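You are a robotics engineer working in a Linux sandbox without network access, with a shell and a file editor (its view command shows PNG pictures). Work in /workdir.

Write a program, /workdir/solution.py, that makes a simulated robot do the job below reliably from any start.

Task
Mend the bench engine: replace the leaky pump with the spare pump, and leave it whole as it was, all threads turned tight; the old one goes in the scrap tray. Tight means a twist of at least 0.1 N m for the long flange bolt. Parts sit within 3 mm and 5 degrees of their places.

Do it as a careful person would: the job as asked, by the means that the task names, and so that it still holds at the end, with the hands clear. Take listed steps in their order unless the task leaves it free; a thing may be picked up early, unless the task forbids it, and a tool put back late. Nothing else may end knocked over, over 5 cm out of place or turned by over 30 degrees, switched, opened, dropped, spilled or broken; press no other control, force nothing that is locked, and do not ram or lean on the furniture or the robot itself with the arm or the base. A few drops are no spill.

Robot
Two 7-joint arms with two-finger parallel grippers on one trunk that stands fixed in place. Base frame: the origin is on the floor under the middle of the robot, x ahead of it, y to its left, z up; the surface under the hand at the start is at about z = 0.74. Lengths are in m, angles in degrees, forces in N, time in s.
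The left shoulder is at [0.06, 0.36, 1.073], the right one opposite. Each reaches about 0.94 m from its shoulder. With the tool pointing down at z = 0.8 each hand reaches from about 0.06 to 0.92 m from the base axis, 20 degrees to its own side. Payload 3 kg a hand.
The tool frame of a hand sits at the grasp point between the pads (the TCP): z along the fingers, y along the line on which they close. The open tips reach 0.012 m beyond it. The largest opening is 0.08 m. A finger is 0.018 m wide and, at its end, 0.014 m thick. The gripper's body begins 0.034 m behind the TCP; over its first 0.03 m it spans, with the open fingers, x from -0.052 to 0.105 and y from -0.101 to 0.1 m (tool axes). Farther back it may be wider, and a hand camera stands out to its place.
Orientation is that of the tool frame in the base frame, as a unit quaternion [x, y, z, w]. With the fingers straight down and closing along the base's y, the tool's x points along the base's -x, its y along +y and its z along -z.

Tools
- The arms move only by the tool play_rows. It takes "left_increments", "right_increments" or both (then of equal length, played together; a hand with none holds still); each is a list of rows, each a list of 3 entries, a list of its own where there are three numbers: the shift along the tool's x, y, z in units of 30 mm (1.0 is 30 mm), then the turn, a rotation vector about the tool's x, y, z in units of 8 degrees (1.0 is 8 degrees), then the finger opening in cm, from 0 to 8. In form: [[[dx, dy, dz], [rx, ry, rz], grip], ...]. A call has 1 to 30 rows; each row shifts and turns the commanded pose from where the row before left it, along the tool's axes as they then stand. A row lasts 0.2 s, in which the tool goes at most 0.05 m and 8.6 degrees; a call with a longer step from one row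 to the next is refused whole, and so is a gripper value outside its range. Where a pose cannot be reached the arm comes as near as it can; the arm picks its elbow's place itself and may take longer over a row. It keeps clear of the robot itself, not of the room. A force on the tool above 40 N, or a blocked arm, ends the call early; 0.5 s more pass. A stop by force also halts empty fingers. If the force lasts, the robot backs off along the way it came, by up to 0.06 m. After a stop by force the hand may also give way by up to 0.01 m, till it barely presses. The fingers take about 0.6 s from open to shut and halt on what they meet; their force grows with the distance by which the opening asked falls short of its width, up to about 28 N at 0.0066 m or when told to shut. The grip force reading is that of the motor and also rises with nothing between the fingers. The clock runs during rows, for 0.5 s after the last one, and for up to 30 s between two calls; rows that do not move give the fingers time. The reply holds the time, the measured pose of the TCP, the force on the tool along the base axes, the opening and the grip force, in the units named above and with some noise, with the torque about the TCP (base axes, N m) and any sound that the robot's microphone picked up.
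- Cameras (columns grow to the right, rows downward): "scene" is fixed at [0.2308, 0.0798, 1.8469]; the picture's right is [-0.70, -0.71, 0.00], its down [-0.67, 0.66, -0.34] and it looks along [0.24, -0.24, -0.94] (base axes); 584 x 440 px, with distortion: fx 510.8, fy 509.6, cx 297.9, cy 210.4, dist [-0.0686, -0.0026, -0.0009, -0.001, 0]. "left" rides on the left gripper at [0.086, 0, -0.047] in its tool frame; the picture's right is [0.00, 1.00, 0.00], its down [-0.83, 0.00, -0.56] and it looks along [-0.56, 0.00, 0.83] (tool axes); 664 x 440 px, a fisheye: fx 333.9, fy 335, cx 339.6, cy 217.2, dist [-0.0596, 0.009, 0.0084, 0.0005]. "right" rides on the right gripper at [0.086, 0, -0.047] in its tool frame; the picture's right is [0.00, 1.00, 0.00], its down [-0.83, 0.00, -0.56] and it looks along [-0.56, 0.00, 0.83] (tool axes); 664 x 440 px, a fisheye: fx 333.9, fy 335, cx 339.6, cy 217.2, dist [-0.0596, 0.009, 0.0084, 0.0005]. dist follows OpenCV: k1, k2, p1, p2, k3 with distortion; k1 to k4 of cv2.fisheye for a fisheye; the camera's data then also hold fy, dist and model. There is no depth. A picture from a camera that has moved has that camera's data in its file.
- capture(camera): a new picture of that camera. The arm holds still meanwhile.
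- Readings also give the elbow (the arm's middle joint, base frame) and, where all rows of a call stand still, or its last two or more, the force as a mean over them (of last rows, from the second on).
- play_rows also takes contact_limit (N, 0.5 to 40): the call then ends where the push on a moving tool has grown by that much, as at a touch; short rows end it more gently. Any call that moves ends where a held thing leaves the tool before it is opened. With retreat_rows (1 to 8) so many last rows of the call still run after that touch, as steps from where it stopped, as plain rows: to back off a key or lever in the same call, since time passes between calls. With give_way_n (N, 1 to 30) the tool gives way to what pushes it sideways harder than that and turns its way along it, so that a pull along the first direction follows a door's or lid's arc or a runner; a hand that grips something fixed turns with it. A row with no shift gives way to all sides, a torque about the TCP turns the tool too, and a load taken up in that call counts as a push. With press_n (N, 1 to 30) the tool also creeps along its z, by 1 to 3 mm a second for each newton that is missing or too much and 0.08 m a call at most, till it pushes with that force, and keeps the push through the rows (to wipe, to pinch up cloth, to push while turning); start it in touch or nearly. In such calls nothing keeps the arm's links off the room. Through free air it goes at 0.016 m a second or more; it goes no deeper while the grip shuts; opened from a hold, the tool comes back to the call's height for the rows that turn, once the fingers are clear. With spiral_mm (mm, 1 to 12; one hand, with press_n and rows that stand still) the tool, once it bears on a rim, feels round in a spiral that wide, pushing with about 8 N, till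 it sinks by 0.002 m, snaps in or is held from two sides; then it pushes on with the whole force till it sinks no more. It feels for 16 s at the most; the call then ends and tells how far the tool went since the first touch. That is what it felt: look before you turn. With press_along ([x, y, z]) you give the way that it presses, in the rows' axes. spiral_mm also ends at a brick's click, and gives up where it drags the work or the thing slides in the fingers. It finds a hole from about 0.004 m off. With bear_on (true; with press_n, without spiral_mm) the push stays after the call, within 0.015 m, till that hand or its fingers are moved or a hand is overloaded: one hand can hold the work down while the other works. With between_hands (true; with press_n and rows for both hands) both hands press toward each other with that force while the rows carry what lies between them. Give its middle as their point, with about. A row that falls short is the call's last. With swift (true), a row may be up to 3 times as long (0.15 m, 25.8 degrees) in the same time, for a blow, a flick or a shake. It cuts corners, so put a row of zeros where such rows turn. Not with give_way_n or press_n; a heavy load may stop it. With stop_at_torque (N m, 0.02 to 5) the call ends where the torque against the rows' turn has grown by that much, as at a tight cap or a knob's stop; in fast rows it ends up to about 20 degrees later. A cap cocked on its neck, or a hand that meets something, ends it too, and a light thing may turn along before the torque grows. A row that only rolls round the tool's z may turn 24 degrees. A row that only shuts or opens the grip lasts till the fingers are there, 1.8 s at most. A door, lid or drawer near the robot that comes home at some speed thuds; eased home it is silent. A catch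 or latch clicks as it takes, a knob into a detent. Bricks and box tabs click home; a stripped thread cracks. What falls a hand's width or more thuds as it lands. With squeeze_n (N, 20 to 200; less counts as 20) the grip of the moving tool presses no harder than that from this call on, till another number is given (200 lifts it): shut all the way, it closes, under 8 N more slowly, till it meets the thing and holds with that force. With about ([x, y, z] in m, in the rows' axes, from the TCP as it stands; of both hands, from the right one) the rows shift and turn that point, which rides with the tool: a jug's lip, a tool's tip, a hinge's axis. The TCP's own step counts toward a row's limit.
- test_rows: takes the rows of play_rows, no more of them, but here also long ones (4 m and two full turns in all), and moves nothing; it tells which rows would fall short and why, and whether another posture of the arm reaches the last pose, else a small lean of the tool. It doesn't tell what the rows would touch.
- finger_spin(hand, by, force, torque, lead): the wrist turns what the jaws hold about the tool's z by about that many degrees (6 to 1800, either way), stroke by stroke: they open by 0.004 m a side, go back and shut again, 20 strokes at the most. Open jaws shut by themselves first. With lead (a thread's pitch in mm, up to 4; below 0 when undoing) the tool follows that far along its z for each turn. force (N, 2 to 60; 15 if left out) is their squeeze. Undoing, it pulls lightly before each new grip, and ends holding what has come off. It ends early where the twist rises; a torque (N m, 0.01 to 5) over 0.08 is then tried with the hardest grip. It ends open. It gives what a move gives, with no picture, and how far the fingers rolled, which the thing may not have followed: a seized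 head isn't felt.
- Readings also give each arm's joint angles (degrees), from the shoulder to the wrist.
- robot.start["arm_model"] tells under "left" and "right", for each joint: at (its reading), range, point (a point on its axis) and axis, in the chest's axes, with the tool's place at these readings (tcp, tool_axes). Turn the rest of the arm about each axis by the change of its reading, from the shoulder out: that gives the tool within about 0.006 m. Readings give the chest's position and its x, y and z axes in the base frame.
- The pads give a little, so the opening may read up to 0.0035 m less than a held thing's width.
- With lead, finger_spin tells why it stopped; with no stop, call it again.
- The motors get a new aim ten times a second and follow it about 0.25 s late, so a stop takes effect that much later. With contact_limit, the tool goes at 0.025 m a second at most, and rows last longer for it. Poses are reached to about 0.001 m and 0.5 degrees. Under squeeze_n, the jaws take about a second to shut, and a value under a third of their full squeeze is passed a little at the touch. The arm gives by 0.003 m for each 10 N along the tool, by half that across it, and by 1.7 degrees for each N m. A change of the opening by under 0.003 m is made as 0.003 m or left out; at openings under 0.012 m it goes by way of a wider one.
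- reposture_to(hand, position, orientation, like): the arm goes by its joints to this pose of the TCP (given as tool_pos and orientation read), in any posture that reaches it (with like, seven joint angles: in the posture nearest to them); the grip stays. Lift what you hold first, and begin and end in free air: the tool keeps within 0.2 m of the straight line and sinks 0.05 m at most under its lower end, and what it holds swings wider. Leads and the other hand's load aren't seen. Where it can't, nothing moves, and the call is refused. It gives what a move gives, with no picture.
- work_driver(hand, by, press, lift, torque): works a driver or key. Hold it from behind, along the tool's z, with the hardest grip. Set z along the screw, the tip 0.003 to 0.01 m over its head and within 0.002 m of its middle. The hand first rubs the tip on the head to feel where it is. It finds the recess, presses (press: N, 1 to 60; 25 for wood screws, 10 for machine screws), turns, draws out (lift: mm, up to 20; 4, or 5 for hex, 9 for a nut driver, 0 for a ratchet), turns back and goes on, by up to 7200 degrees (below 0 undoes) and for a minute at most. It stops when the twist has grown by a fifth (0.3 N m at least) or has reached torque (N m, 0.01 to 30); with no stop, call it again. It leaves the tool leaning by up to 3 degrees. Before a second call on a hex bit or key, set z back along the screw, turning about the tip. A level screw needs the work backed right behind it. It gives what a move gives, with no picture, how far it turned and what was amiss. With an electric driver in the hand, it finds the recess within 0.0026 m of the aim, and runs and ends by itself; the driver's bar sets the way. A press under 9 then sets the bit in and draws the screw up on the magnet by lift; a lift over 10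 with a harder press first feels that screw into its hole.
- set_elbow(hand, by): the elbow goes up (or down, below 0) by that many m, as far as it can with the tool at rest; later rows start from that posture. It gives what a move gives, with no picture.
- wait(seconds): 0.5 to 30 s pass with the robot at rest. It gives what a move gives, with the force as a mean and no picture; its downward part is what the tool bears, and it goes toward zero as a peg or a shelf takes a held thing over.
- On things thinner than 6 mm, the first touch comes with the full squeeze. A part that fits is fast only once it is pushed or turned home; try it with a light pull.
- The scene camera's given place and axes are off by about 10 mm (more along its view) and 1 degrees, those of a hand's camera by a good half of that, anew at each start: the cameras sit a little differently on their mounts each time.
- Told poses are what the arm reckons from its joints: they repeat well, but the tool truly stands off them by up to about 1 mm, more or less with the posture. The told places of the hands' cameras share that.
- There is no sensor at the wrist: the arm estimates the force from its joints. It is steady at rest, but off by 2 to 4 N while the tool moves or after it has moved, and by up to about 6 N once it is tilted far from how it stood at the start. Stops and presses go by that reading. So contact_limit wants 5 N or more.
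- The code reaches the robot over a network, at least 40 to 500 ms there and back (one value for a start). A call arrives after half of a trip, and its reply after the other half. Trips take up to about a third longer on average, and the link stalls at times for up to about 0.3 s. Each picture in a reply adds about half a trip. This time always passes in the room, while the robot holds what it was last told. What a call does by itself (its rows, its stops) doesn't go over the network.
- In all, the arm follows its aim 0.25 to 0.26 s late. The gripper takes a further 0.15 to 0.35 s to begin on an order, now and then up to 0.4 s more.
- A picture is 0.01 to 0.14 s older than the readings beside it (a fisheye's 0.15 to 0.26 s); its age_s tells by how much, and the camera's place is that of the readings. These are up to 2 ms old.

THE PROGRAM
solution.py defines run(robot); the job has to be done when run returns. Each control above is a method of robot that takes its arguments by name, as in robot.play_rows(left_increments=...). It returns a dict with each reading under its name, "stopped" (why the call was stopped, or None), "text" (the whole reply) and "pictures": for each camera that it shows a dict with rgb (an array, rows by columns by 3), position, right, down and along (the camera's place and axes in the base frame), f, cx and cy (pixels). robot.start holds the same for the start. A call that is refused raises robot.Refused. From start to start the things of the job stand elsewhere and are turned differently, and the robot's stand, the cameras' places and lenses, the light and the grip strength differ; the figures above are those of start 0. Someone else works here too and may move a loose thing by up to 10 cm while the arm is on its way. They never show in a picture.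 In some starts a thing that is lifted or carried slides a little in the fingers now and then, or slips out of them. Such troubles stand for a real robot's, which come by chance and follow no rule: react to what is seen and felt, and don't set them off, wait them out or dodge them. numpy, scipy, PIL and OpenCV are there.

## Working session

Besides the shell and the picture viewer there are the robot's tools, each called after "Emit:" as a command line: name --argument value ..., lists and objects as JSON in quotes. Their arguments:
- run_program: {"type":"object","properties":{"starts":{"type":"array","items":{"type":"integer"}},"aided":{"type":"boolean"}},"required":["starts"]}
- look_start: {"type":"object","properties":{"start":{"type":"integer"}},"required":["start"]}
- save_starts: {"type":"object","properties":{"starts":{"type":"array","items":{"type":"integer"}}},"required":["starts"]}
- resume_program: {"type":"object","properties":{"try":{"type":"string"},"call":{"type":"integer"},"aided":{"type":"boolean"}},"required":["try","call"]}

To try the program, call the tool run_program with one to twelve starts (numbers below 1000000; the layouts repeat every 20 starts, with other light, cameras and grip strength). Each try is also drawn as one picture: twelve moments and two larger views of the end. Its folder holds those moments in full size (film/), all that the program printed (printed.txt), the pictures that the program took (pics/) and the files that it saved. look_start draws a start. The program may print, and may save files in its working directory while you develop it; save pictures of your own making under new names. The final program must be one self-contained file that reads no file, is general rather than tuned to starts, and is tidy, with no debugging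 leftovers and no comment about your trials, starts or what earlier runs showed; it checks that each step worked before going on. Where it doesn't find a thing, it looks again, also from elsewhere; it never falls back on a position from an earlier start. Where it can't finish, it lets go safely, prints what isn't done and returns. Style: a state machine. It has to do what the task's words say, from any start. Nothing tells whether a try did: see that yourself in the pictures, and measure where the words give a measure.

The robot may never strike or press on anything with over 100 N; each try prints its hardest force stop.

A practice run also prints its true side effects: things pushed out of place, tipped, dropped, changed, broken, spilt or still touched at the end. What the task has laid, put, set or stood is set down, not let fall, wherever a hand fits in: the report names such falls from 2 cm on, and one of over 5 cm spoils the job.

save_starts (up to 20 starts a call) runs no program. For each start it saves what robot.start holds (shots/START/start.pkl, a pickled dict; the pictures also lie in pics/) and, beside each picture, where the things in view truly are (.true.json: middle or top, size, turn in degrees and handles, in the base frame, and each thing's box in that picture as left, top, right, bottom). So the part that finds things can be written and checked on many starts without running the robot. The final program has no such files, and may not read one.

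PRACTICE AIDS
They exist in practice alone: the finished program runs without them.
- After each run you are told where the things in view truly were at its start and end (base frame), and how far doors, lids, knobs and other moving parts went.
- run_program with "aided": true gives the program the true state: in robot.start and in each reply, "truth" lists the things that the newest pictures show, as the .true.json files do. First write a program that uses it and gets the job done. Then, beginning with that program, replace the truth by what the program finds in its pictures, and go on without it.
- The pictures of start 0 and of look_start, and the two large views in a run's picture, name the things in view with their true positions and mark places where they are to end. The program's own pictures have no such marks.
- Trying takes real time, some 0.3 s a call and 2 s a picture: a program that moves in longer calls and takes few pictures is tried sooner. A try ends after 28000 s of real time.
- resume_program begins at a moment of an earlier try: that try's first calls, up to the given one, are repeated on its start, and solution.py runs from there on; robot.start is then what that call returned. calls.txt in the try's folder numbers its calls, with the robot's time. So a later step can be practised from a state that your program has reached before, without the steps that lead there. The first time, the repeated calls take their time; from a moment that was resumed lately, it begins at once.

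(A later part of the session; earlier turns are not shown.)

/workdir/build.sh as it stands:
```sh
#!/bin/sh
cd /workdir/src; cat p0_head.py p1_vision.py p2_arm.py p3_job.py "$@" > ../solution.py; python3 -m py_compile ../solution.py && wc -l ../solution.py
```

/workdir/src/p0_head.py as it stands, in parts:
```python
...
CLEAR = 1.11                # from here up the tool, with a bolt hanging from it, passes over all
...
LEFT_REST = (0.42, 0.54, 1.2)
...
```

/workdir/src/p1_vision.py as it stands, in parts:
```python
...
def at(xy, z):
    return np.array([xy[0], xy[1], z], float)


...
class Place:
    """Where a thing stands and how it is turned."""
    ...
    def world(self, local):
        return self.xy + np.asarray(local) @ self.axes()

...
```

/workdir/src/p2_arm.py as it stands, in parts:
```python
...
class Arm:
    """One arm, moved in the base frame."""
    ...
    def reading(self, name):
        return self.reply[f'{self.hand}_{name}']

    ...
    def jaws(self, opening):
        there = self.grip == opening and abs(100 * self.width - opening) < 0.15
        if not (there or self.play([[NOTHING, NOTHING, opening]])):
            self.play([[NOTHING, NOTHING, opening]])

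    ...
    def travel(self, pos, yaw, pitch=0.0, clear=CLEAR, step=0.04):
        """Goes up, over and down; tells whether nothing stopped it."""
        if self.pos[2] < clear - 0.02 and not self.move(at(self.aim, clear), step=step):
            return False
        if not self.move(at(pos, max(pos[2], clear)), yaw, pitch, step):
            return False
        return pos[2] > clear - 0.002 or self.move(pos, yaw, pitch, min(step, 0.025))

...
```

```bash
cd /workdir/runs; grep -n "fetch_bolt\|park_bolt" 017_start13/log.txt | head -30; awk '/^park_bolt front/{p=1} p{print; if(++n>24) exit}' 017_start13/log.txt | cut -c1-190; echo ...; tail -32 017_start13/log.txt | cut -c1-190
```

```text
80:lift_bolt -> park_bolt
83:park_bolt right t=229 real=227
104:park_bolt -> check_rack
164:lift_bolt -> park_bolt
167:park_bolt left t=443 real=470
186:park_bolt -> check_rack
240:lift_bolt -> park_bolt
243:park_bolt front t=612 real=659
264:park_bolt -> lift_leaky
318:align_spare -> fetch_bolt Place(xy=array([ 0.4147, -0.161 ]), yaw=np.float64(-0.4110486957064117))
319:fetch_bolt front t=751 real=811
326:fetch_bolt -> insert_bolt
367:start_bolt -> fetch_bolt
369:fetch_bolt left t=850 real=920
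379:fetch_bolt -> insert_bolt
420:start_bolt -> fetch_bolt
422:fetch_bolt front t=951 real=1042
433:fetch_bolt -> fetch_bolt
435:fetch_bolt front t=970 real=1062
448:fetch_bolt -> fetch_bolt
452:fetch_bolt front t=989 real=1095
461:fetch_bolt -> fetch_bolt
463:fetch_bolt front t=1002 real=1109
471:fetch_bolt -> fetch_bolt
473:fetch_bolt front t=1014 real=1119
park_bolt front t=612 real=659
stand_spacer front t=612 real=659
  [614] r n3  p[ 0.5142 -0.1618  1.1096] e[  0.    0.  179.8] F[1.8, 1.6, -0.5] w0.0174 g22.6  
  [618] r n13  p[ 0.3295 -0.3316  1.1089] e[ 0.  -0.2 89.8] F[3.6, 1.4, -1.1] w0.0174 g22.5  
  [621] r n10  p[ 0.3297 -0.331   0.8755] e[-0.1  0.1 90. ] F[2.5, 2.1, -0.6] w0.0174 g22.8  
  [624] r n18 6 p[ 0.3319 -0.3301  0.8513] e[-0.6 -0.4 89.8] F[1.7, 1.7, -1.4] w0.0174 g22.9 stopped in row 12 (right hand): the arm was blocked (forearm on something o 
  [626] r n9 6 p[ 0.3321 -0.3297  0.8509] e[-0.5 -0.6 89.6] F[1.4, 1.2, -1.8] w0.0174 g23.0 stopped in row 2 (right hand): the arm was blocked (forearm on something ou 
  [627] r n1  p[ 0.3321 -0.3297  0.8509] e[-0.5 -0.6 89.6] F[2.3, 1.3, -0.1] w0.0284 g0.0  
stand_spacer -> [ 0.3321 -0.3297  0.8509]
     T spacer [0.331, -0.375, 0.814] -90.0 0
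     T spacer [0.332, -0.329, 0.814] 180.0 0
     T long flange bolt [0.331, -0.374, 0.808] 159.0 0
     T long flange bolt [0.332, -0.329, 0.808] 51.0 1
touch_head front t=627 real=686
  [630] r n2  p[ 0.3321 -0.3301  0.8895] e[-0.2  0.1 89.6] F[2.9, 1.0, -1.0] w0.0284 g0.0  
  [631] r n1  p[ 0.3319 -0.3301  0.8895] e[-0.1  0.1 89.6] F[2.8, 1.1, -1.0] w0.0 g16.1  
  [632] r n1  p[ 0.3319 -0.3301  0.8895] e[-0.1  0.1 89.6] F[2.7, 1.1, -1.0] w0.0 g16.3  
  [636] r n15 6 p[ 0.3322 -0.33    0.8597] e[-0.1  0.1 89.6] F[3.3, 0.2, 1.7] w0.0 g16.4 stopped in row 14 (right hand): the force on the tool changed by as much as 
  [638] r n3 6 p[ 0.3322 -0.3301  0.8597] e[-0.1  0.1 89.6] F[3.4, -0.1, 1.0] w0.0 g15.9 stopped in row 3 (right hand): the force on the tool changed by as much as  
  [639] r n1  p[ 0.3323 -0.3298  0.8645] e[-0.1  0.1 89.5] F[3.6, 0.6, 0.8] w0.0 g16.6  
touch_head -> 0.8597
park_bolt -> lift_leaky
     T long flange bolt [0.331, -0.329, 0.808] 51.0 0
lift_leaky front t=639 real=702
  [642] r n6  p[ 0.3331 -0.3301  1.0994] e[ 0.2 -0.1 90. ] F[1.9, 3.0, -0.7] w0.0 g15.7  
...
     T spacer [0.365, -0.234, 0.945] -90.0 0
fetch_bolt front t=989 real=1095
  [991] r n1  p[ 0.3333 -0.3294  0.8864] e[ 0.   0.  89.7] F[1.7, -0.6, -1.3] w0.0283 g0.1  
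  [992] r n1  p[ 0.3332 -0.3295  0.8861] e[ 0.2  0.  89.7] F[1.9, -0.7, -1.3] w0.0283 g0.0  
  [993] r n1 12 p[ 0.3319 -0.3296  0.8862] e[ 0.2  0.  89.7] F[1.7, -0.1, -1.1] w0.0283 g0.1  
  [996] r n9 8 p[ 0.3319 -0.3292  0.8508] e[ 0.   0.  89.5] F[1.3, 0.3, -0.9] w0.0283 g0.0  
  [998] r n1  p[ 0.3318 -0.3292  0.851 ] e[ 0.   0.  90.2] F[0.2, 0.0, -0.2] w0.0137 g23.3  
  [999] r n1 10 p[ 0.3318 -0.3292  0.851 ] e[ 0.   0.  90.2] F[0.5, -0.4, -1.3] w0.0137 g22.7 stopped in row 1 (right hand): the force on the tool changed by as much as  
  [1000] r n1  p[ 0.3318 -0.3292  0.851 ] e[ 0.   0.  90.2] F[0.8, -0.1, -1.7] w0.0277 g0.1  
  [1002] r n1  p[ 0.3317 -0.3295  0.8808] e[ 0.  0. 90.] F[0.6, -0.3, -1.1] w0.0277 g0.0  
fetch_bolt -> fetch_bolt
     T long flange bolt [0.332, -0.329, 0.808] 50.0 0
fetch_bolt front t=1002 real=1109
  [1004] r n1  p[ 0.3317 -0.3295  0.8855] e[ 0.  0. 90.] F[0.9, -0.4, -0.7] w0.0277 g0.1  
  [1005] r n1  p[ 0.3324 -0.33    0.8854] e[ 0.   0.  89.5] F[0.7, -0.2, -0.6] w0.0277 g0.0  
  [1008] r n9 8 p[ 0.3326 -0.3301  0.8509] e[ 0.   0.  89.6] F[1.2, 0.3, -0.4] w0.0277 g0.0  
  [1010] r n1  p[ 0.3325 -0.3302  0.8514] e[ 0.   0.  89.6] F[0.8, 0.5, 1.1] w0.0137 g23.1  
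  [1011] r n1 10 p[ 0.3324 -0.3302  0.8514] e[ 0.   0.  89.6] F[0.6, -0.1, 0.2] w0.0137 g23.1 stopped in row 1 (right hand): the force on the tool changed by as much as  
  [1013] r n1  p[ 0.3324 -0.3302  0.8514] e[ 0.1  0.1 89.6] F[1.3, 0.3, -0.5] w0.0277 g0.1  
  [1014] r n1  p[ 0.3319 -0.3304  0.8811] e[-0.1 -0.1 89.5] F[0.7, 1.1, -0.8] w0.0277 g0.1  
fetch_bolt -> fetch_bolt
     T long flange bolt [0.332, -0.329, 0.808] 49.0 1
fetch_bolt front t=1014 real=1119
  [1016] r n1  p[ 0.3321 -0.3301  0.8851] e[ 0.1  0.1 89.6] F[0.4, 1.7, -0.6] w0.0277 g0.1  
  [1017] r n1  p[ 0.3321 -0.3299  0.8852] e[ 0.1  0.1 89.6] F[0.4, 1.8, -0.6] w0.0277 g0.2  
  [1020] r n9 8 p[ 0.3322 -0.3297  0.8506] e[ 0.1 -0.1 89.5] F[3.2, 0.9, -0.4] w0.0277 g0.2  
  [1022] r n1  p[ 0.332  -0.3298  0.8509] e[ 0.1  0.1 89.6] F[3.0, 1.0, 0.9] w0.0134 g22.6  
  [1024] r n2 10 p[ 0.3319 -0.3298  0.8509] e[ 0.1  0.1 89.6] F[2.6, 0.5, 0.7] w0.0134 g22.9 stopped in row 2 (right hand): the force on the tool changed by as much as  
  [1025] r n1  p[ 0.3319 -0.3298  0.8509] e[ 0.1  0.1 89.5] F[2.6, 1.2, -0.3] w0.0284 g0.1  
  [1026] r n1  p[ 0.3326 -0.3293  0.8812] e[-0.2 -0.  89.6] F[1.6, 0.5, -0.9] w0.0284 g0.2  
  [1027] l n1  p[0.4192 0.5394 1.1997] e[ 0.  -0.1  0. ] F[-0.8, 1.0, 0.1] w0.0659 g0.0  
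  [1030] r n7  p[ 0.3305 -0.3297  1.1498] e[-0.2 -0.  89.6] F[2.5, -0.7, -1.8] w0.0284 g0.0  
```

View /workdir/runs/017_start1/film.png

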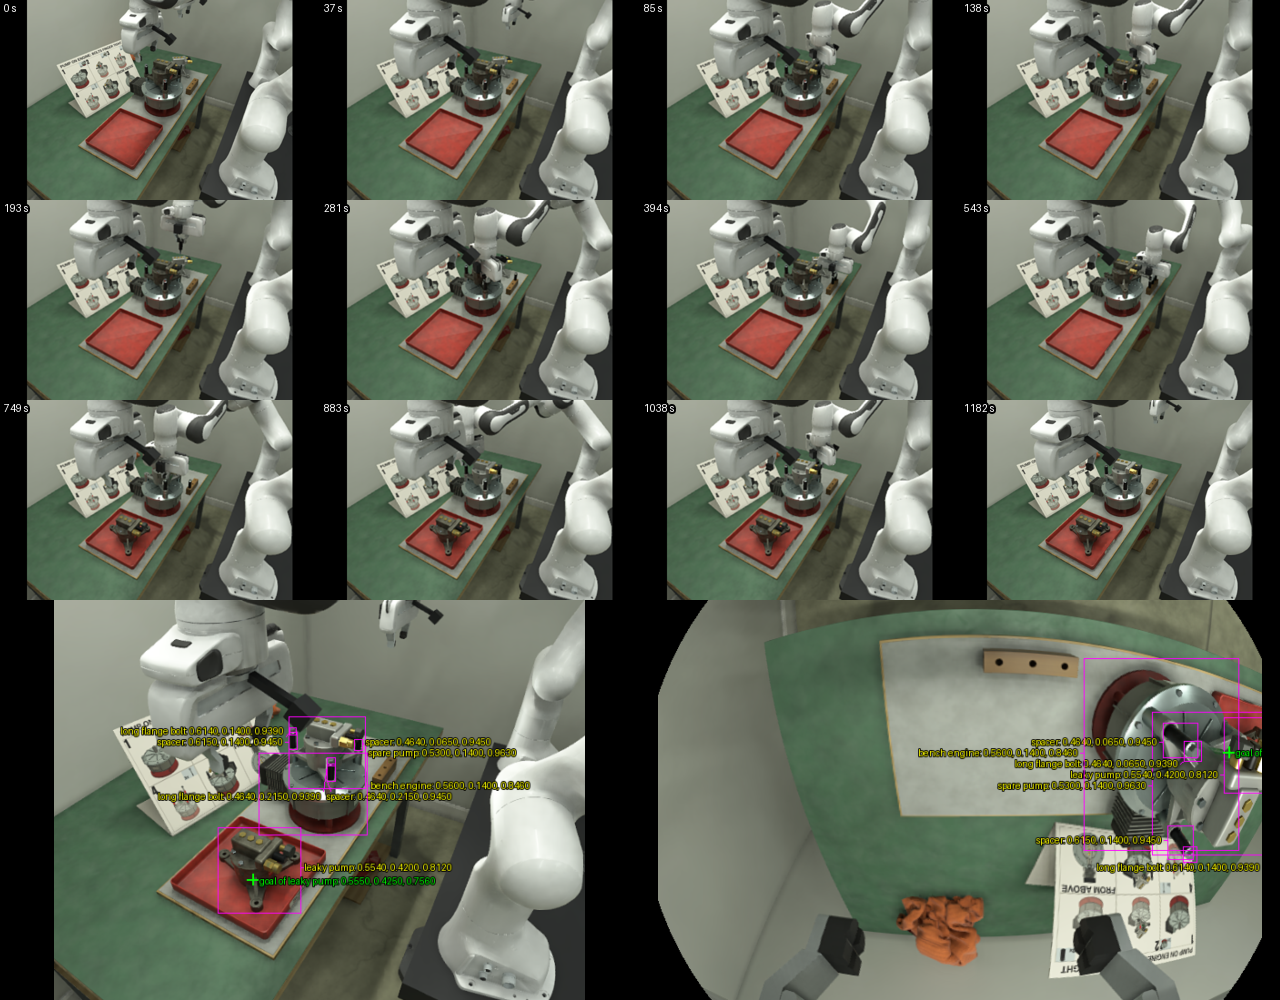

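```bash
cd /workdir/runs; grep -n -i "block" 017_start13/calls.txt | cut -c1-400; sed -n 225,232p 017_start13/calls.txt | cut -c1-250; ls 017_start13/film 017_start13/pics | head -50; grep -c . 017_start13/calls.txt; grep -i "blocked\|REACH" 017_*/log.txt | cut -c1-220
```

```text
225 647.7 s capture
226 650.7 s play_rows
227 656.4 s play_rows
228 658.0 s play_rows
229 659.7 s play_rows
230 662.5 s play_rows
231 664.6 s play_rows
232 668.0 s play_rows
017_start13/film:
00_0s.png
01_37s.png
02_62s.png
03_114s.png
04_172s.png
05_245s.png
06_309s.png
07_438s.png
08_612s.png
09_797s.png
10_887s.png
11_1030s.png

017_start13/pics:
000_left.json
000_left.png
000_right.json
000_right.png
000_scene.json
000_scene.png
005_right.json
005_right.png
009_right.json
009_right.png
013_right.json
013_right.png
017_right.json
017_right.png
021_right.json
021_right.png
025_right.json
025_right.png
028_right.json
028_right.png
032_right.json
032_right.png
033_right.json
033_right.png
037_right.json
037_right.png
041_right.json
041_right.png
098_right.json
098_right.png
105_right.json
105_right.png
115_right.json
115_right.png
123_right.json
404
017_start1/log.txt:  [31] r n10  p[0.4767 0.2861 1.0987] e[0.1 0.1 0. ] F[-0.5, 0.5, -1.3] w0.08 g0.1  REACH
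017_start1/log.txt:  [590] r n5  p[0.5098 0.2601 1.1043] e[ 0.1  0.  -0.1] F[-0.2, -0.3, -0.8] w0.0 g15.3  REACH
017_start13/log.txt:  [624] r n18 6 p[ 0.3319 -0.3301  0.8513] e[-0.6 -0.4 89.8] F[1.7, 1.7, -1.4] w0.0174 g22.9 stopped in row 12 (right hand): the arm was blocked (forearm on something o 
017_start13/log.txt:  [626] r n9 6 p[ 0.3321 -0.3297  0.8509] e[-0.5 -0.6 89.6] F[1.4, 1.2, -1.8] w0.0174 g23.0 stopped in row 2 (right hand): the arm was blocked (forearm on something ou 
017_start13/log.txt:  [979] r n9 8 p[ 0.3322 -0.3292  0.8521] e[ 0.1  0.2 89.6] F[2.8, 0.5, 0.5] w0.0279 g0.0 stopped in row 9 (right hand): the arm was blocked (forearm on something ou 
017_start13/log.txt:  [986] r n2 10 p[ 0.3326 -0.3305  0.8502] e[ 0.1 -0.4 89.6] F[1.5, 0.7, 1.0] w0.0153 g23.1 stopped in row 2 (right hand): the arm was blocked (forearm on something ou 
```

View /workdir/runs/017_start13/film.png

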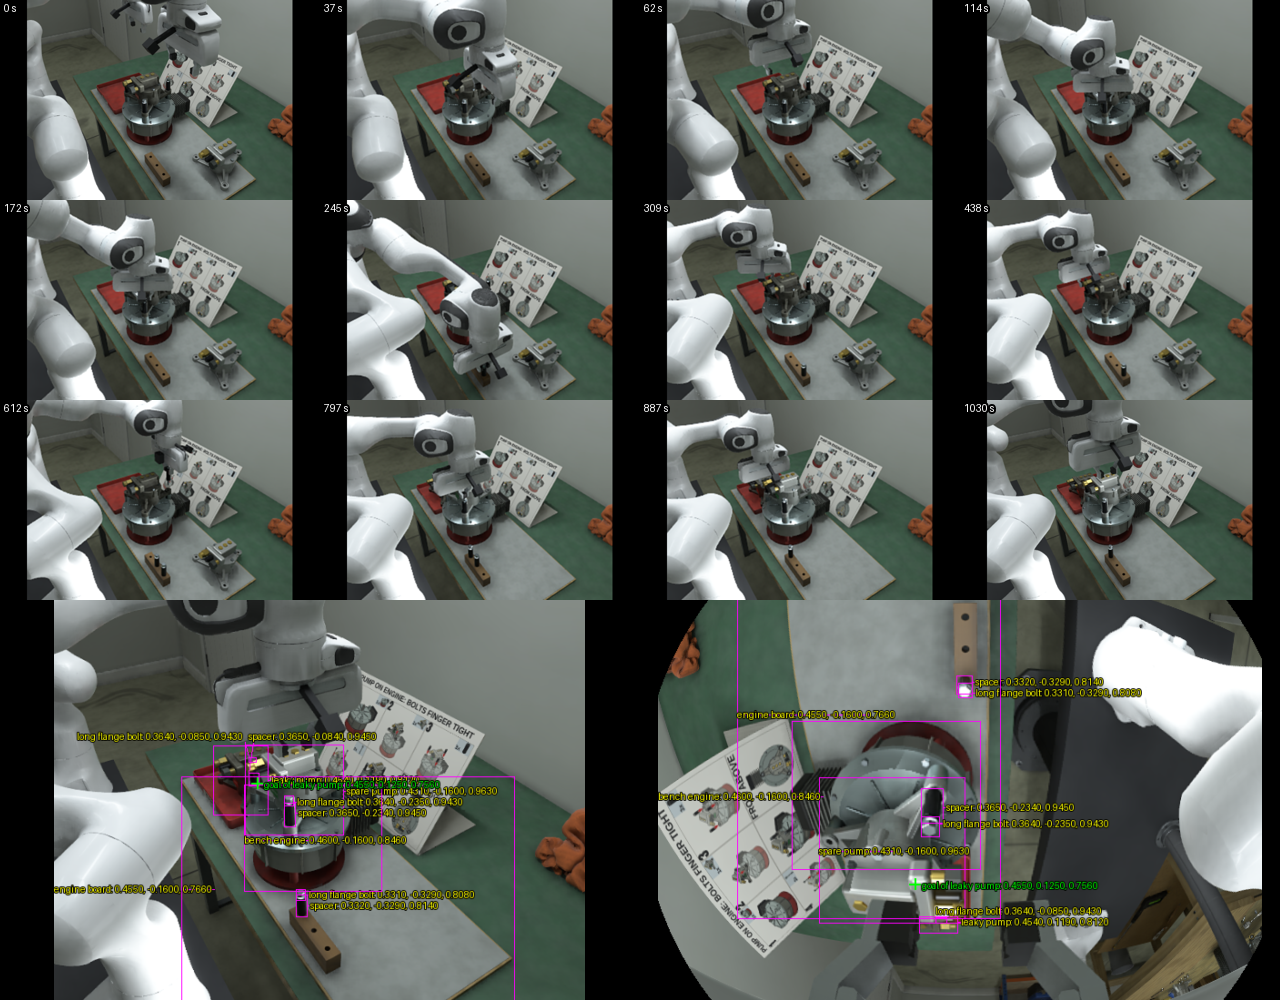

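```bash
cd /workdir/runs; for k in 1 15 7; do echo == $k; grep -E "^(survey ->|touch_head ->|resists ->|align_spare ->|stand_spacer ->)" 017_start$k/log.txt | sed 's/touch_head -> /h/; s/resists -> /r/; s/np.float64//g; s/array//g' | tr '\n' ' ' | cut -c1-2600; echo; done; awk '/^feel_bolt right/{p=1} p{print; if(++n>78) exit}' 017_start1/log.txt | cut -c1-135
```

```text
== 1
survey -> check_rack Place(xy=([0.5141, 0.1402]), yaw=(-0.10706346028404848)) Place(xy=([ 0.4302, -0.0749]), yaw=(90.00772887636624)) [ 0.0004 -0.0107 -0.0006 -0.0082 -0.0057  0.0031] Place(xy=([0.5543, 0.4192]), yaw=(0.0)) h0.9908 h0.9983 stand_spacer -> [ 0.4304 -0.1192  0.8393] h0.8599 h0.9906 h0.9983 stand_spacer -> [ 0.4307 -0.075   0.8389] h0.8599 h0.991 h0.9982 stand_spacer -> [ 0.4309 -0.0289  0.8395] h0.8597 align_spare -> fetch_bolt Place(xy=([0.5141, 0.1397]), yaw=(-0.236785779971019)) stand_spacer -> [0.4639 0.0651 0.971 ] h0.9982 h0.9955 stand_spacer -> [0.4642 0.2154 0.9701] h0.9984 h0.9954 stand_spacer -> [0.6147 0.14   0.9704] h0.9983 h0.9955 rTrue [0.013, 0.012, 0.013, 0.0135, 0.013] rTrue [0.0132, 0.012, 0.0129, 0.0137, 0.0133] rTrue [0.0133, 0.012, 0.0129, 0.0137, 0.0133] h0.9907 rTrue [0.0124, 0.0123, 0.0135, 0.0137, 0.0124] rTrue [0.0124, 0.0122, 0.0133, 0.0135, 0.0124] rTrue [0.0124, 0.0122, 0.0133, 0.0137, 0.0124] h0.9911 rTrue [0.0122, 0.0135, 0.0137, 0.0124, 0.0122] rTrue [0.0122, 0.0133, 0.0135, 0.0126, 0.0123] rTrue [0.0123, 0.0133, 0.0137, 0.0126, 0.0122] h0.9908 

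== 15
survey -> check_rack Place(xy=([ 0.5136, -0.0606]), yaw=(0.06328627352388672)) Place(xy=([ 0.4293, -0.2758]), yaw=(89.89022475206845)) [ 0.001  -0.0041  0.0063 -0.0109  0.0012  0.0045] Place(xy=([0.5535, 0.2185]), yaw=(0.0)) h0.9909 h0.9982 stand_spacer -> [ 0.4289 -0.3217  0.8391] h0.8597 h0.991 h0.9985 stand_spacer -> [ 0.4304 -0.2756  0.8387] h0.86 h0.991 h0.9985 stand_spacer -> [ 0.4287 -0.2309  0.8395] h0.8598 align_spare -> align_spare Place(xy=([ 0.5138, -0.0607]), yaw=(-0.6391305082874205)) align_spare -> fetch_bolt Place(xy=([ 0.5131, -0.0608]), yaw=(-0.125570990402977)) stand_spacer -> [ 0.464  -0.1353  0.9696] h0.9981 h0.9953 stand_spacer -> [0.4641 0.0133 0.9696] h0.9982 h0.9954 stand_spacer -> [ 0.6141 -0.0602  0.9708] h0.9984 h0.9957 rTrue [0.0126, 0.0119, 0.012, 0.013, 0.0127] rTrue [0.0126, 0.0119, 0.012, 0.0129, 0.0127] rTrue [0.0127, 0.0119, 0.012, 0.013, 0.0127] h0.991 rTrue [0.0125, 0.0118, 0.0125, 0.0134, 0.0125] rTrue [0.0125, 0.0118, 0.0125, 0.013, 0.0125] rTrue [0.0125, 0.0118, 0.0125, 0.013, 0.0125] h0.9911 rTrue [0.0122, 0.0118, 0.0127, 0.0133, 0.0122] rTrue [0.0122, 0.0118, 0.0127, 0.0134, 0.0123] rTrue [0.0123, 0.0118, 0.0127, 0.0134, 0.0123] h0.9909 

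== 7
survey -> check_rack Place(xy=([ 0.6142, -0.1597]), yaw=(0.14780703076419352)) Place(xy=([ 0.531 , -0.3746]), yaw=(90.12383154662946)) [-0.003  -0.0028 -0.0002 -0.0046  0.0046  0.0012] Place(xy=([0.6538, 0.1224]), yaw=(0.0)) h0.9909 h0.9984 stand_spacer -> [ 0.5313 -0.4199  0.8389] h0.8598 h0.9909 h0.9983 stand_spacer -> [ 0.5311 -0.3747  0.8389] h0.8597 h0.9909 h0.9984 stand_spacer -> [ 0.5311 -0.3291  0.839 ] h0.8599 align_spare -> fetch_bolt Place(xy=([ 0.6145, -0.1598]), yaw=(0.15043895887313175)) stand_spacer -> [ 0.5645 -0.2354  0.9704] h0.9983 h0.9954 stand_spacer -> [ 0.5643 -0.0848  0.9696] h0.9982 h0.9956 stand_spacer -> [ 0.7149 -0.1597  0.9702] h0.9984 h0.9955 rTrue [0.0133, 0.0121, 0.0127, 0.0136, 0.0133] rTrue [0.013, 0.0121, 0.0127, 0.0133, 0.013] rTrue [0.0133, 0.0121, 0.0127, 0.0136, 0.0133] h0.9909 rTrue [0.0121, 0.0121, 0.0133, 0.0136, 0.0121] rTrue [0.0121, 0.0121, 0.0133, 0.0136, 0.0124] rTrue [0.0124, 0.0121, 0.0133, 0.0136, 0.0124] h0.9909 rTrue [0.0121, 0.0124, 0.0133, 0.0133, 0.0121] rTrue [0.0121, 0.0121, 0.0133, 0.0133, 0.0124] rTrue [0.0121, 0.0121, 0.0133, 0.0133, 0.0124] h0.9908 

feel_bolt right t=36 real=31
  [39] r n9  p[0.5192 0.1398 1.1564] e[-0.1 -0.1 -0.1] F[-1.2, -0.7, -1.5] w0.08 g0.1  
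touch_head right t=39 real=33
  [44] r n12  p[0.4643 0.0659 1.1109] e[-0.1 -0.2 90.1] F[0.2, 0.6, -0.7] w0.08 g0.1  
  [46] r n1  p[0.4643 0.0659 1.1109] e[-0.1 -0.2 89.8] F[0.1, 0.7, -0.6] w0.0 g17.2  
  [47] r n5  p[0.4635 0.0664 0.9994] e[-0.2 -0.3 90. ] F[-0.7, -0.3, -0.5] w0.0 g17.1  
  [48] r n1 12 p[0.4642 0.0651 0.9993] e[-0.2 -0.3 89.8] F[-0.8, -0.2, -0.7] w0.0 g17.3  
  [50] r n6 6 p[0.4641 0.0647 0.9908] e[ 0.  -0.2 89.8] F[-1.1, -0.3, 0.9] w0.0 g17.2 stopped in row 6 (right hand): the force on the t
  [51] r n2 6 p[0.464  0.0646 0.9908] e[-0.3 -0.  89.8] F[-0.4, -0.8, 0.0] w0.0 g17.1 stopped in row 2 (right hand): the force on the t
  [52] r n1  p[0.464  0.0652 0.9957] e[ 0.2  0.3 89.8] F[0.0, -0.1, -1.6] w0.0 g17.4  
touch_head -> 0.9908
feel_bolt -> undo_bolt
undo_bolt right t=52 real=42
  [53] r n1  p[0.464  0.0651 0.9957] e[ 0.2  0.3 89.8] F[-0.1, 0.0, -1.5] w0.0221 g0.1  
  [54] r n4  p[0.4643 0.0662 0.9952] e[ 0.1  0.2 59.6] F[-0.4, -0.6, 0.0] w0.0221 g0.0  
  [55] r n1 12 p[0.4643 0.0661 0.9951] e[ 0.1  0.2 59.8] F[-0.5, -0.8, -0.2] w0.0221 g0.1  
  [56] r n1 12 p[0.4643 0.0661 0.9951] e[ 0.1  0.2 59.8] F[-0.5, -0.8, -0.2] w0.0221 g0.1  
  [57] r n3 8 p[0.4644 0.0662 0.9862] e[ 0.2  0.3 59.8] F[-0.6, -1.0, 1.2] w0.0221 g0.0  
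  [58] r n1 12 p[0.4645 0.0662 0.9866] e[ 0.1  0.2 59.8] F[-0.5, -1.0, 1.2] w0.0221 g0.1  
  [58] r n1 12 p[0.4639 0.0648 0.9864] e[ 0.1  0.2 59.8] F[-0.7, -0.7, 0.7] w0.0221 g0.1  
  [67] r n24  p[0.4641 0.0648 0.9866] e[ 0.1  0.2 59.3] F[-1.8, -0.3, -1.7] w0.0217 g0.0  
  [68] r n1 12 p[0.464  0.0647 0.9876] e[ 0.1  0.2 59.8] F[-1.8, -0.2, -1.1] w0.0217 g0.0  
  [76] r n24  p[0.4642 0.0648 0.9877] e[-0.1  0.2 60. ] F[-0.5, -0.5, 1.0] w0.0217 g0.2  
  [85] r n24  p[0.4641 0.065  0.9876] e[-0.   0.2 59.9] F[-1.3, -0.5, -1.3] w0.0217 g0.0  
  [86] r n1 12 p[0.4638 0.0653 0.9885] e[ 0.   0.3 60.3] F[-0.9, 0.0, -1.9] w0.0217 g0.0  
  [94] r n24  p[0.4637 0.065  0.9887] e[ 0.3 -0.  59.9] F[-0.8, -1.2, -1.8] w0.0217 g0.0  
  [102] r n24  p[0.4634 0.0648 0.9886] e[ 0.2  0.1 59.7] F[0.4, 0.5, 0.2] w0.0217 g0.1  
  [103] r n1 12 p[0.464  0.0655 0.9899] e[ 0.2  0.1 60.3] F[0.1, -0.3, -0.1] w0.0217 g0.0  
  [112] r n24  p[0.4643 0.0657 0.9898] e[ 0.4  0.  59.7] F[-1.4, -0.9, 0.7] w0.0217 g0.0  
  [112] r n1 12 p[0.4639 0.0653 0.9908] e[-0.1  0.3 60. ] F[-1.2, -0.9, -0.7] w0.0217 g0.1  
  [120] r n24  p[0.4642 0.0651 0.9906] e[-0.1  0.2 59.3] F[-1.3, -0.5, -0.5] w0.0217 g0.0  
  [129] r n24  p[0.464  0.0651 0.9905] e[ 0.2  0.1 59.6] F[-1.0, -0.9, -0.6] w0.0217 g0.1  
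  [129] r n1 12 p[0.4641 0.065  0.9915] e[ 0.1  0.2 60.1] F[-1.4, -0.5, -1.2] w0.0217 g0.0  
  [138] r n24  p[0.4638 0.065  0.9917] e[ 0.2  0.1 60. ] F[-0.9, -0.4, -0.7] w0.0217 g0.0  
  [146] r n24  p[0.4636 0.0652 0.9917] e[-0.1  0.2 60. ] F[-1.0, -1.1, -1.9] w0.0217 g0.1  
  [147] r n1 12 p[0.4638 0.0651 0.9929] e[-0.2  0.3 60.5] F[-1.0, -1.1, -1.6] w0.0217 g0.0  
  [155] r n24  p[0.4641 0.0652 0.993 ] e[ 0.1  0.1 60. ] F[-0.8, -0.7, -2.0] w0.0217 g0.1  
  [164] r n24  p[0.4642 0.0651 0.9929] e[ 0.1  0.1 59.9] F[-1.5, -1.1, 0.1] w0.0217 g0.0  
  [165] r n1 12 p[0.4642 0.0652 0.9939] e[ 0.1  0.1 60.3] F[-1.4, -1.1, -0.1] w0.0217 g0.1  
  [173] r n24  p[0.4637 0.0659 0.994 ] e[ 0.1  0.1 59.7] F[-1.3, -0.9, -1.2] w0.0216 g0.1  
  [176] r n8  p[0.4643 0.0651 0.9938] e[ 0.1  0.1 59.5] F[-0.4, 0.0, -0.2] w0.0216 g0.0  
touch_head right t=176 real=187
  [177] r n1  p[0.4641 0.0654 1.0033] e[ 0.   0.3 60. ] F[-1.8, 0.9, -1.2] w0.0216 g0.1  
  [178] r n1  p[0.4641 0.0654 1.0033] e[ 0.   0.3 60. ] F[-1.9, 0.8, -1.1] w0.0 g17.3  
  [180] r n5  p[0.4639 0.0656 1.0033] e[ 0.1  0.2 90.4] F[-0.9, -0.9, -2.0] w0.0 g17.1  
  [181] r n7 6 p[0.464  0.0656 0.9983] e[ 0.1  0.2 90.2] F[-1.4, -1.4, -0.3] w0.0 g17.0 stopped in row 4 (right hand): the force on the
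  [182] r n5 6 p[0.4641 0.0657 0.9983] e[ 0.1  0.2 90.2] F[-1.0, -1.7, -0.3] w0.0 g17.3 stopped in row 3 (right hand): the force on the
  [183] r n1  p[0.4642 0.0659 1.0033] e[-0.1 -0.2 90.2] F[-0.2, -0.5, -1.5] w0.0 g17.0  
touch_head -> 0.9983
undo_bolt -> lift_bolt
     T long flange bolt [0.464, 0.065, 0.946] 158.0 0
lift_bolt right t=183 real=196
  [184] r n1  p[0.4642 0.0655 1.0032] e[-0.  -0.2 90.2] F[-0.1, -0.8, -1.6] w0.0281 g0.1  
  [185] r n1  p[0.464  0.0654 1.0057] e[ 0.  -0.2 89.6] F[-0.8, -0.4, -1.7] w0.0281 g0.0  
  [188] r n9 8 p[0.4639 0.0651 0.9702] e[ 0.  -0.2 89.7] F[-2.2, 0.0, -0.2] w0.0281 g0.0  
  [189] r n1  p[0.4639 0.0651 0.9702] e[ 0.  -0.2 89.7] F[-2.2, 0.0, 0.0] w0.0174 g22.7  
  [192] r n13 10 p[0.4639 0.0647 1.0193] e[ 0.  -0.2 89.7] F[-1.5, -0.4, -3.8] w0.0174 g22.0  
lift_bolt -> park_bolt
     T spacer [0.464, 0.064, 0.995] -90.0 0
     T long flange bolt [0.464, 0.065, 0.988] 158.0 0
park_bolt right t=192 real=207
stand_spacer right t=192 real=207
  [193] r n3  p[0.4638 0.0644 1.1093] e[ 0.  -0.2 89.7] F[0.0, 0.8, -1.3] w0.0174 g22.2  
  [195] r n5  p[ 0.4296 -0.1205  1.1085] e[ 0.  -0.3 89.7] F[-1.7, 0.2, -1.6] w0.0174 g21.6  
  [198] r n10  p[ 0.4303 -0.1196  0.8748] e[-0.  -0.2 90.2] F[0.0, 0.3, 0.0] w0.0174 g22.3  
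  [201] r n18 6 p[ 0.4304 -0.1191  0.8393] e[-0.  -0.2 90.2] F[-0.5, 0.4, 0.9] w0.0175 g22.3 stopped in row 16 (right hand): the force 
  [202] r n4 6 p[ 0.4304 -0.1192  0.8393] e[-0.  -0.2 90.2] F[-0.5, 0.2, 1.2] w0.0175 g21.4 stopped in row 3 (right hand): the force on
  [204] r n1  p[ 0.4304 -0.1192  0.8393] e[-0.  -0.2 90.2] F[-0.4, 0.3, 1.1] w0.0285 g0.0  
stand_spacer -> [ 0.4304 -0.1192  0.8393]
     T spacer [0.43, -0.119, 0.814] -89.0 0
     T long flange bolt [0.431, -0.119, 0.808] 159.0 0
touch_head right t=204 real=225
  [205] r n3  p[ 0.4302 -0.1197  0.8899] e[-0.  -0.2 90.2] F[0.1, -0.3, -1.1] w0.0285 g0.0  
  [206] r n1  p[ 0.4301 -0.1196  0.8899] e[-0.  -0.2 90.2] F[0.1, -0.3, -0.9] w0.0 g15.1  
  [207] r n1  p[ 0.4301 -0.1196  0.8899] e[-0.  -0.2 90.2] F[0.0, -0.3, -0.9] w0.0 g15.7  
  [210] r n15 6 p[ 0.4304 -0.1194  0.8599] e[ 0.  -0.2 89.7] F[-2.4, -2.6, 7.3] w0.0 g15.4 stopped in row 14 (right hand): the force on
  [212] r n3 6 p[ 0.4306 -0.1193  0.8599] e[ 0.  -0.2 89.7] F[-0.6, 0.1, 0.0] w0.0 g15.3 stopped in row 3 (right hand): the force on th
  [212] r n1  p[ 0.4304 -0.1193  0.8647] e[-0.3  0.2 89.7] F[0.3, -1.3, -0.5] w0.0 g15.7  
touch_head -> 0.8599
```

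```bash
cd /workdir/src; cat > dev_e15.py <<'EOF'
def run(robot):
    np.set_printoptions(suppress=True, precision=3, linewidth=200)
    o = [o for o in robot.start['truth'] if o['name'] == 'leaky pump'][0]; S = Place(np.array([o['centre'][0] - 0.016, o['centre'][1]]), 0)
    L, R = Arm(robot, 'left'), Arm(robot, 'right')
    L.travel(np.array(LEFT_REST), 0)
    def show(t): print(t, int(R.reply['time_s']), R.pos, np.round(R.reading('elbow'), 2), np.round(R.reading('joint angles')).astype(int), (R.reply['stopped'] or '')[:150])
    def el(by):
        try:
            R.reply = robot.set_elbow(hand='right', by=by); R.aim, R.aim_axes = R.pos, R.axes; show('elbow')
            return [l for l in R.reply['text'].split('\n') if not l.startswith(('left_', 'right_', 'time_s', 'chest'))]
        except robot.Refused as e: print('refused', e)
    show('start'); R.jaws(2.8)
    for k in range(2):
        R.travel(at(S.world((0.1, 0)), 1.03), 180); show('A180')
        R.travel(at(S.world((-0.05, 0.075)), 1.03), 90); show('B90')
        R.travel(at(S.world((-0.084, -0.17)), CLEAR), 90); show('over')
        if k: print(el(0.3)); el(0.3)
        R.travel(at(S.world((-0.084, -0.17)), 0.875), 90); show('rack')
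EOF
/workdir/build.sh dev_e15.py
```

```text
897 ../solution.py
```

Emit:
run_program --starts '[13,9,7]' --aided true

```text
start 13: the program ran to its end; ended at 57 s after 23 calls; force stops 0; side effects: none; picture: runs/018_start13/film.png
truly, at the start (base frame, m): spare pump middle [0.554, -0.476, 0.808], turned -88.0 degrees; spacer middle [0.364, -0.085, 0.945], turned -90.0 degrees; spacer middle [0.364, -0.235, 0.945], turned -90.0 degrees; spacer middle [0.514, -0.16, 0.945], turned -90.0 degrees; long flange bolt middle [0.364, -0.085, 0.939], turned -90.0 degrees; long flange bolt middle [0.364, -0.235, 0.939], turned -90.0 degrees; long flange bolt middle [0.514, -0.16, 0.939], turned -90.0 degrees; leaky pump middle [0.43, -0.16, 0.963], turned -90.0 degrees; swap scrap top [0.455, 0.125, 0.756], turned -90.0 degrees; bench engine middle [0.46, -0.16, 0.846], turned -90.0 degrees; scrap tray middle [0.455, 0.125, 0.767], turned -90.0 degrees; pump change leaflet middle [0.737, -0.074, 0.873], turned -88.0 degrees; engine board middle [0.455, -0.16, 0.766], turned -90.0 degrees
truly, at the end (base frame, m): spare pump middle [0.554, -0.476, 0.808], turned -88.0 degrees; spacer middle [0.364, -0.085, 0.945], turned -90.0 degrees; spacer middle [0.514, -0.16, 0.945], turned -90.0 degrees; long flange bolt middle [0.364, -0.085, 0.939], turned -90.0 degrees; long flange bolt middle [0.364, -0.235, 0.939], turned -90.0 degrees; long flange bolt middle [0.514, -0.16, 0.939], turned -90.0 degrees; leaky pump middle [0.43, -0.16, 0.963], turned -90.0 degrees; swap scrap top [0.455, 0.125, 0.756], turned -90.0 degrees; bench engine middle [0.46, -0.16, 0.846], turned -90.0 degrees; engine board middle [0.455, -0.16, 0.766], turned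 -90.0 degrees
start 0 [ 0.393 -0.41   1.198] [-0.08 -0.36  1.37] [ -3 -41  -4 137  -3  84  -6] 
A180 13 [ 0.515 -0.16   1.029] [ 0.11 -0.35  1.4 ] [  41   -6  -17  132   -2   54 -154] 
B90 20 [ 0.364 -0.085  1.03 ] [ 0.03 -0.38  1.4 ] [ 36 -21   6 147   2  54 -50] 
over 24 [ 0.331 -0.33   1.11 ] [-0.13 -0.46  1.32] [ 23 -56 -13 157 -11  78 -72] 
rack 30 [ 0.33  -0.33   0.875] [-0.05 -0.1   1.23] [ -50  -62   80  172   76   64 -131] 
A180 38 [ 0.515 -0.16   1.03 ] [ 0.06 -0.2   1.35] [ -59  -30   77  130   34   62 -181] 
B90 44 [ 0.364 -0.085  1.03 ] [-0.11 -0.12  1.21] [-39 -70  67 142  60  88 -95] 
over 48 [ 0.329 -0.33   1.109] [-0.1  -0.14  1.25] [ -44  -70   36  155   34   90 -120] 
elbow 50 [ 0.33 -0.33  1.11] [-0.15 -0.33  1.32] [ -4 -55   8 158   7  77 -91] 
['right hand out of reach, approached as far as the arm can: row 1']
elbow 52 [ 0.33 -0.33  1.11] [-0.15 -0.33  1.32] [ -4 -55   8 158   7  77 -91] 
rack 56 [ 0.33  -0.331  0.875] [-0.04 -0.15  1.3 ] [ -45  -48   72  173   67   50 -126]

start 9: the program ran to its end; ended at 49 s after 23 calls; force stops 0; side effects: none; picture: runs/018_start9/film.png
truly, at the start (base frame, m): spare pump middle [0.545, -0.259, 0.808], turned 165.0 degrees; spacer middle [0.414, 0.165, 0.945], turned -90.0 degrees; spacer middle [0.414, 0.015, 0.945], turned -90.0 degrees; spacer middle [0.564, 0.09, 0.945], turned -90.0 degrees; long flange bolt middle [0.414, 0.165, 0.939], turned -90.0 degrees; long flange bolt middle [0.414, 0.015, 0.939], turned -90.0 degrees; long flange bolt middle [0.564, 0.09, 0.939], turned -90.0 degrees; leaky pump middle [0.48, 0.09, 0.963], turned -90.0 degrees; swap scrap top [0.505, 0.375, 0.756], turned -90.0 degrees; bench engine middle [0.51, 0.09, 0.846], turned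 -90.0 degrees; scrap tray middle [0.505, 0.375, 0.767], turned -90.0 degrees
truly, at the end (base frame, m): spare pump middle [0.545, -0.259, 0.808], turned 165.0 degrees; spacer middle [0.414, 0.165, 0.945], turned -90.0 degrees; spacer middle [0.414, 0.015, 0.945], turned -90.0 degrees; spacer middle [0.564, 0.09, 0.945], turned -90.0 degrees; long flange bolt middle [0.414, 0.165, 0.939], turned -90.0 degrees; long flange bolt middle [0.414, 0.015, 0.939], turned -90.0 degrees; long flange bolt middle [0.564, 0.09, 0.939], turned -90.0 degrees; leaky pump middle [0.48, 0.09, 0.963], turned -90.0 degrees; swap scrap top [0.505, 0.375, 0.756], turned -90.0 degrees; bench engine middle [0.51, 0.09, 0.846], turned -90.0 degrees; engine board middle [0.505, 0.09, 0.766], turned -90.0 degrees; mat middle [0.595, -0.23, 0.535], turned -180.0 degrees
start 0 [ 0.536 -0.077  1.194] [ 0.12 -0.32  1.39] [ 25  -2   6 102   0  79  31] 
A180 11 [0.564 0.09  1.03 ] [ 0.24 -0.25  1.32] [  24   26   22   91  -10   66 -132] 
B90 17 [0.414 0.166 1.03 ] [ 0.18 -0.23  1.35] [ 39  18  19 102  -6  61 -30] 
over 21 [ 0.379 -0.08   1.11 ] [ 0.01 -0.38  1.4 ] [ 33 -23   7 137   3  66 -52] 
rack 25 [ 0.38  -0.08   0.875] [ 0.13 -0.3   1.39] [ 32   1   9 152   0  27 -48] 
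A180 32 [0.564 0.09  1.03 ] [ 0.22 -0.23  1.33] [  36   24    7   91   -4   64 -136] 
B90 38 [0.413 0.165 1.03 ] [ 0.16 -0.22  1.35] [ 54  17   3 102  -1  61 -33] 
over 42 [ 0.38 -0.08  1.11] [ 0.03 -0.4   1.4 ] [ 46 -23  -5 137  -2  66 -47] 
elbow 43 [ 0.381 -0.08   1.11 ] [ 0.03 -0.4   1.4 ] [ 46 -23  -5 137  -2  66 -47] 
['right hand out of reach, approached as far as the arm can: row 1']
elbow 45 [ 0.381 -0.08   1.11 ] [ 0.03 -0.4   1.4 ] [ 46 -23  -5 137  -2  66 -47] 
rack 49 [ 0.38  -0.08   0.876] [ 0.13 -0.3   1.39] [ 45   1  -4 152   0  27 -49]

start 7: the program ran to its end; ended at 48 s after 23 calls; force stops 0; side effects: none; picture: runs/018_start7/film.png
truly, at the start (base frame, m): spare pump middle [0.629, -0.504, 0.808], turned 55.0 degrees; spacer middle [0.564, -0.085, 0.945], turned -90.0 degrees; spacer middle [0.564, -0.235, 0.945], turned -90.0 degrees; spacer middle [0.714, -0.16, 0.945], turned -90.0 degrees; long flange bolt middle [0.564, -0.085, 0.939], turned -90.0 degrees; long flange bolt middle [0.564, -0.235, 0.939], turned -90.0 degrees; long flange bolt middle [0.714, -0.16, 0.939], turned -90.0 degrees; leaky pump middle [0.63, -0.16, 0.963], turned -90.0 degrees; swap scrap top [0.655, 0.125, 0.756], turned -90.0 degrees; bench engine middle [0.66, -0.16, 0.846], turned -90.0 degrees
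truly, at the end (base frame, m): spare pump middle [0.629, -0.504, 0.808], turned 55.0 degrees; spacer middle [0.564, -0.085, 0.945], turned -90.0 degrees; spacer middle [0.714, -0.16, 0.945], turned -90.0 degrees; long flange bolt middle [0.564, -0.085, 0.939], turned -90.0 degrees; long flange bolt middle [0.564, -0.235, 0.939], turned -90.0 degrees; long flange bolt middle [0.714, -0.16, 0.939], turned -90.0 degrees; leaky pump middle [0.63, -0.16, 0.963], turned -90.0 degrees; swap scrap top [0.655, 0.125, 0.756], turned -90.0 degrees; bench engine middle [0.66, -0.16, 0.846], turned -90.0 degrees; engine board middle [0.655, -0.16, 0.766], turned -90.0 degrees; dish middle [0.66, -0.285, 0.561], turned -180.0 degrees; mat middle [0.745, -0.48, 0.535], turned -180.0 degrees; folded orange t-shirt middle [0.743, -0.571, 0.57], turned -179.0 degrees
start 0 [ 0.525 -0.355  1.18 ] [ 0.04 -0.36  1.4 ] [  3 -17  -2 121  -1  76   1] 
A180 11 [ 0.714 -0.161  1.03 ] [ 0.27 -0.31  1.32] [  10   26    8   89   -4   66 -161] 
B90 17 [ 0.564 -0.086  1.03 ] [ 0.17 -0.31  1.38] [ 21   7   8 116  -1  57 -61] 
over 21 [ 0.529 -0.33   1.111] [ 0.06 -0.37  1.4 ] [ 13 -15  -9 129  -2  66 -84] 
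rack 24 [ 0.529 -0.331  0.875] [ 0.18 -0.35  1.38] [ 13   7  -9 143   2  29 -88] 
A180 31 [ 0.714 -0.16   1.029] [ 0.26 -0.3   1.32] [  17   26    0   89    0   66 -163] 
B90 37 [ 0.564 -0.085  1.03 ] [ 0.16 -0.3   1.38] [ 30   7  -2 116   0  57 -62] 
over 41 [ 0.53  -0.329  1.109] [ 0.06 -0.38  1.4 ] [ 22 -16 -17 129  -5  66 -82] 
elbow 42 [ 0.53  -0.329  1.109] [ 0.06 -0.38  1.4 ] [ 22 -16 -17 129  -5  66 -82] 
['right hand out of reach, approached as far as the arm can: row 1']
elbow 43 [ 0.53  -0.329  1.109] [ 0.06 -0.38  1.4 ] [ 22 -16 -17 129  -5  66 -82] 
rack 48 [ 0.529 -0.331  0.875] [ 0.18 -0.34  1.38] [ 21   8 -17 143   4  30 -89]
```

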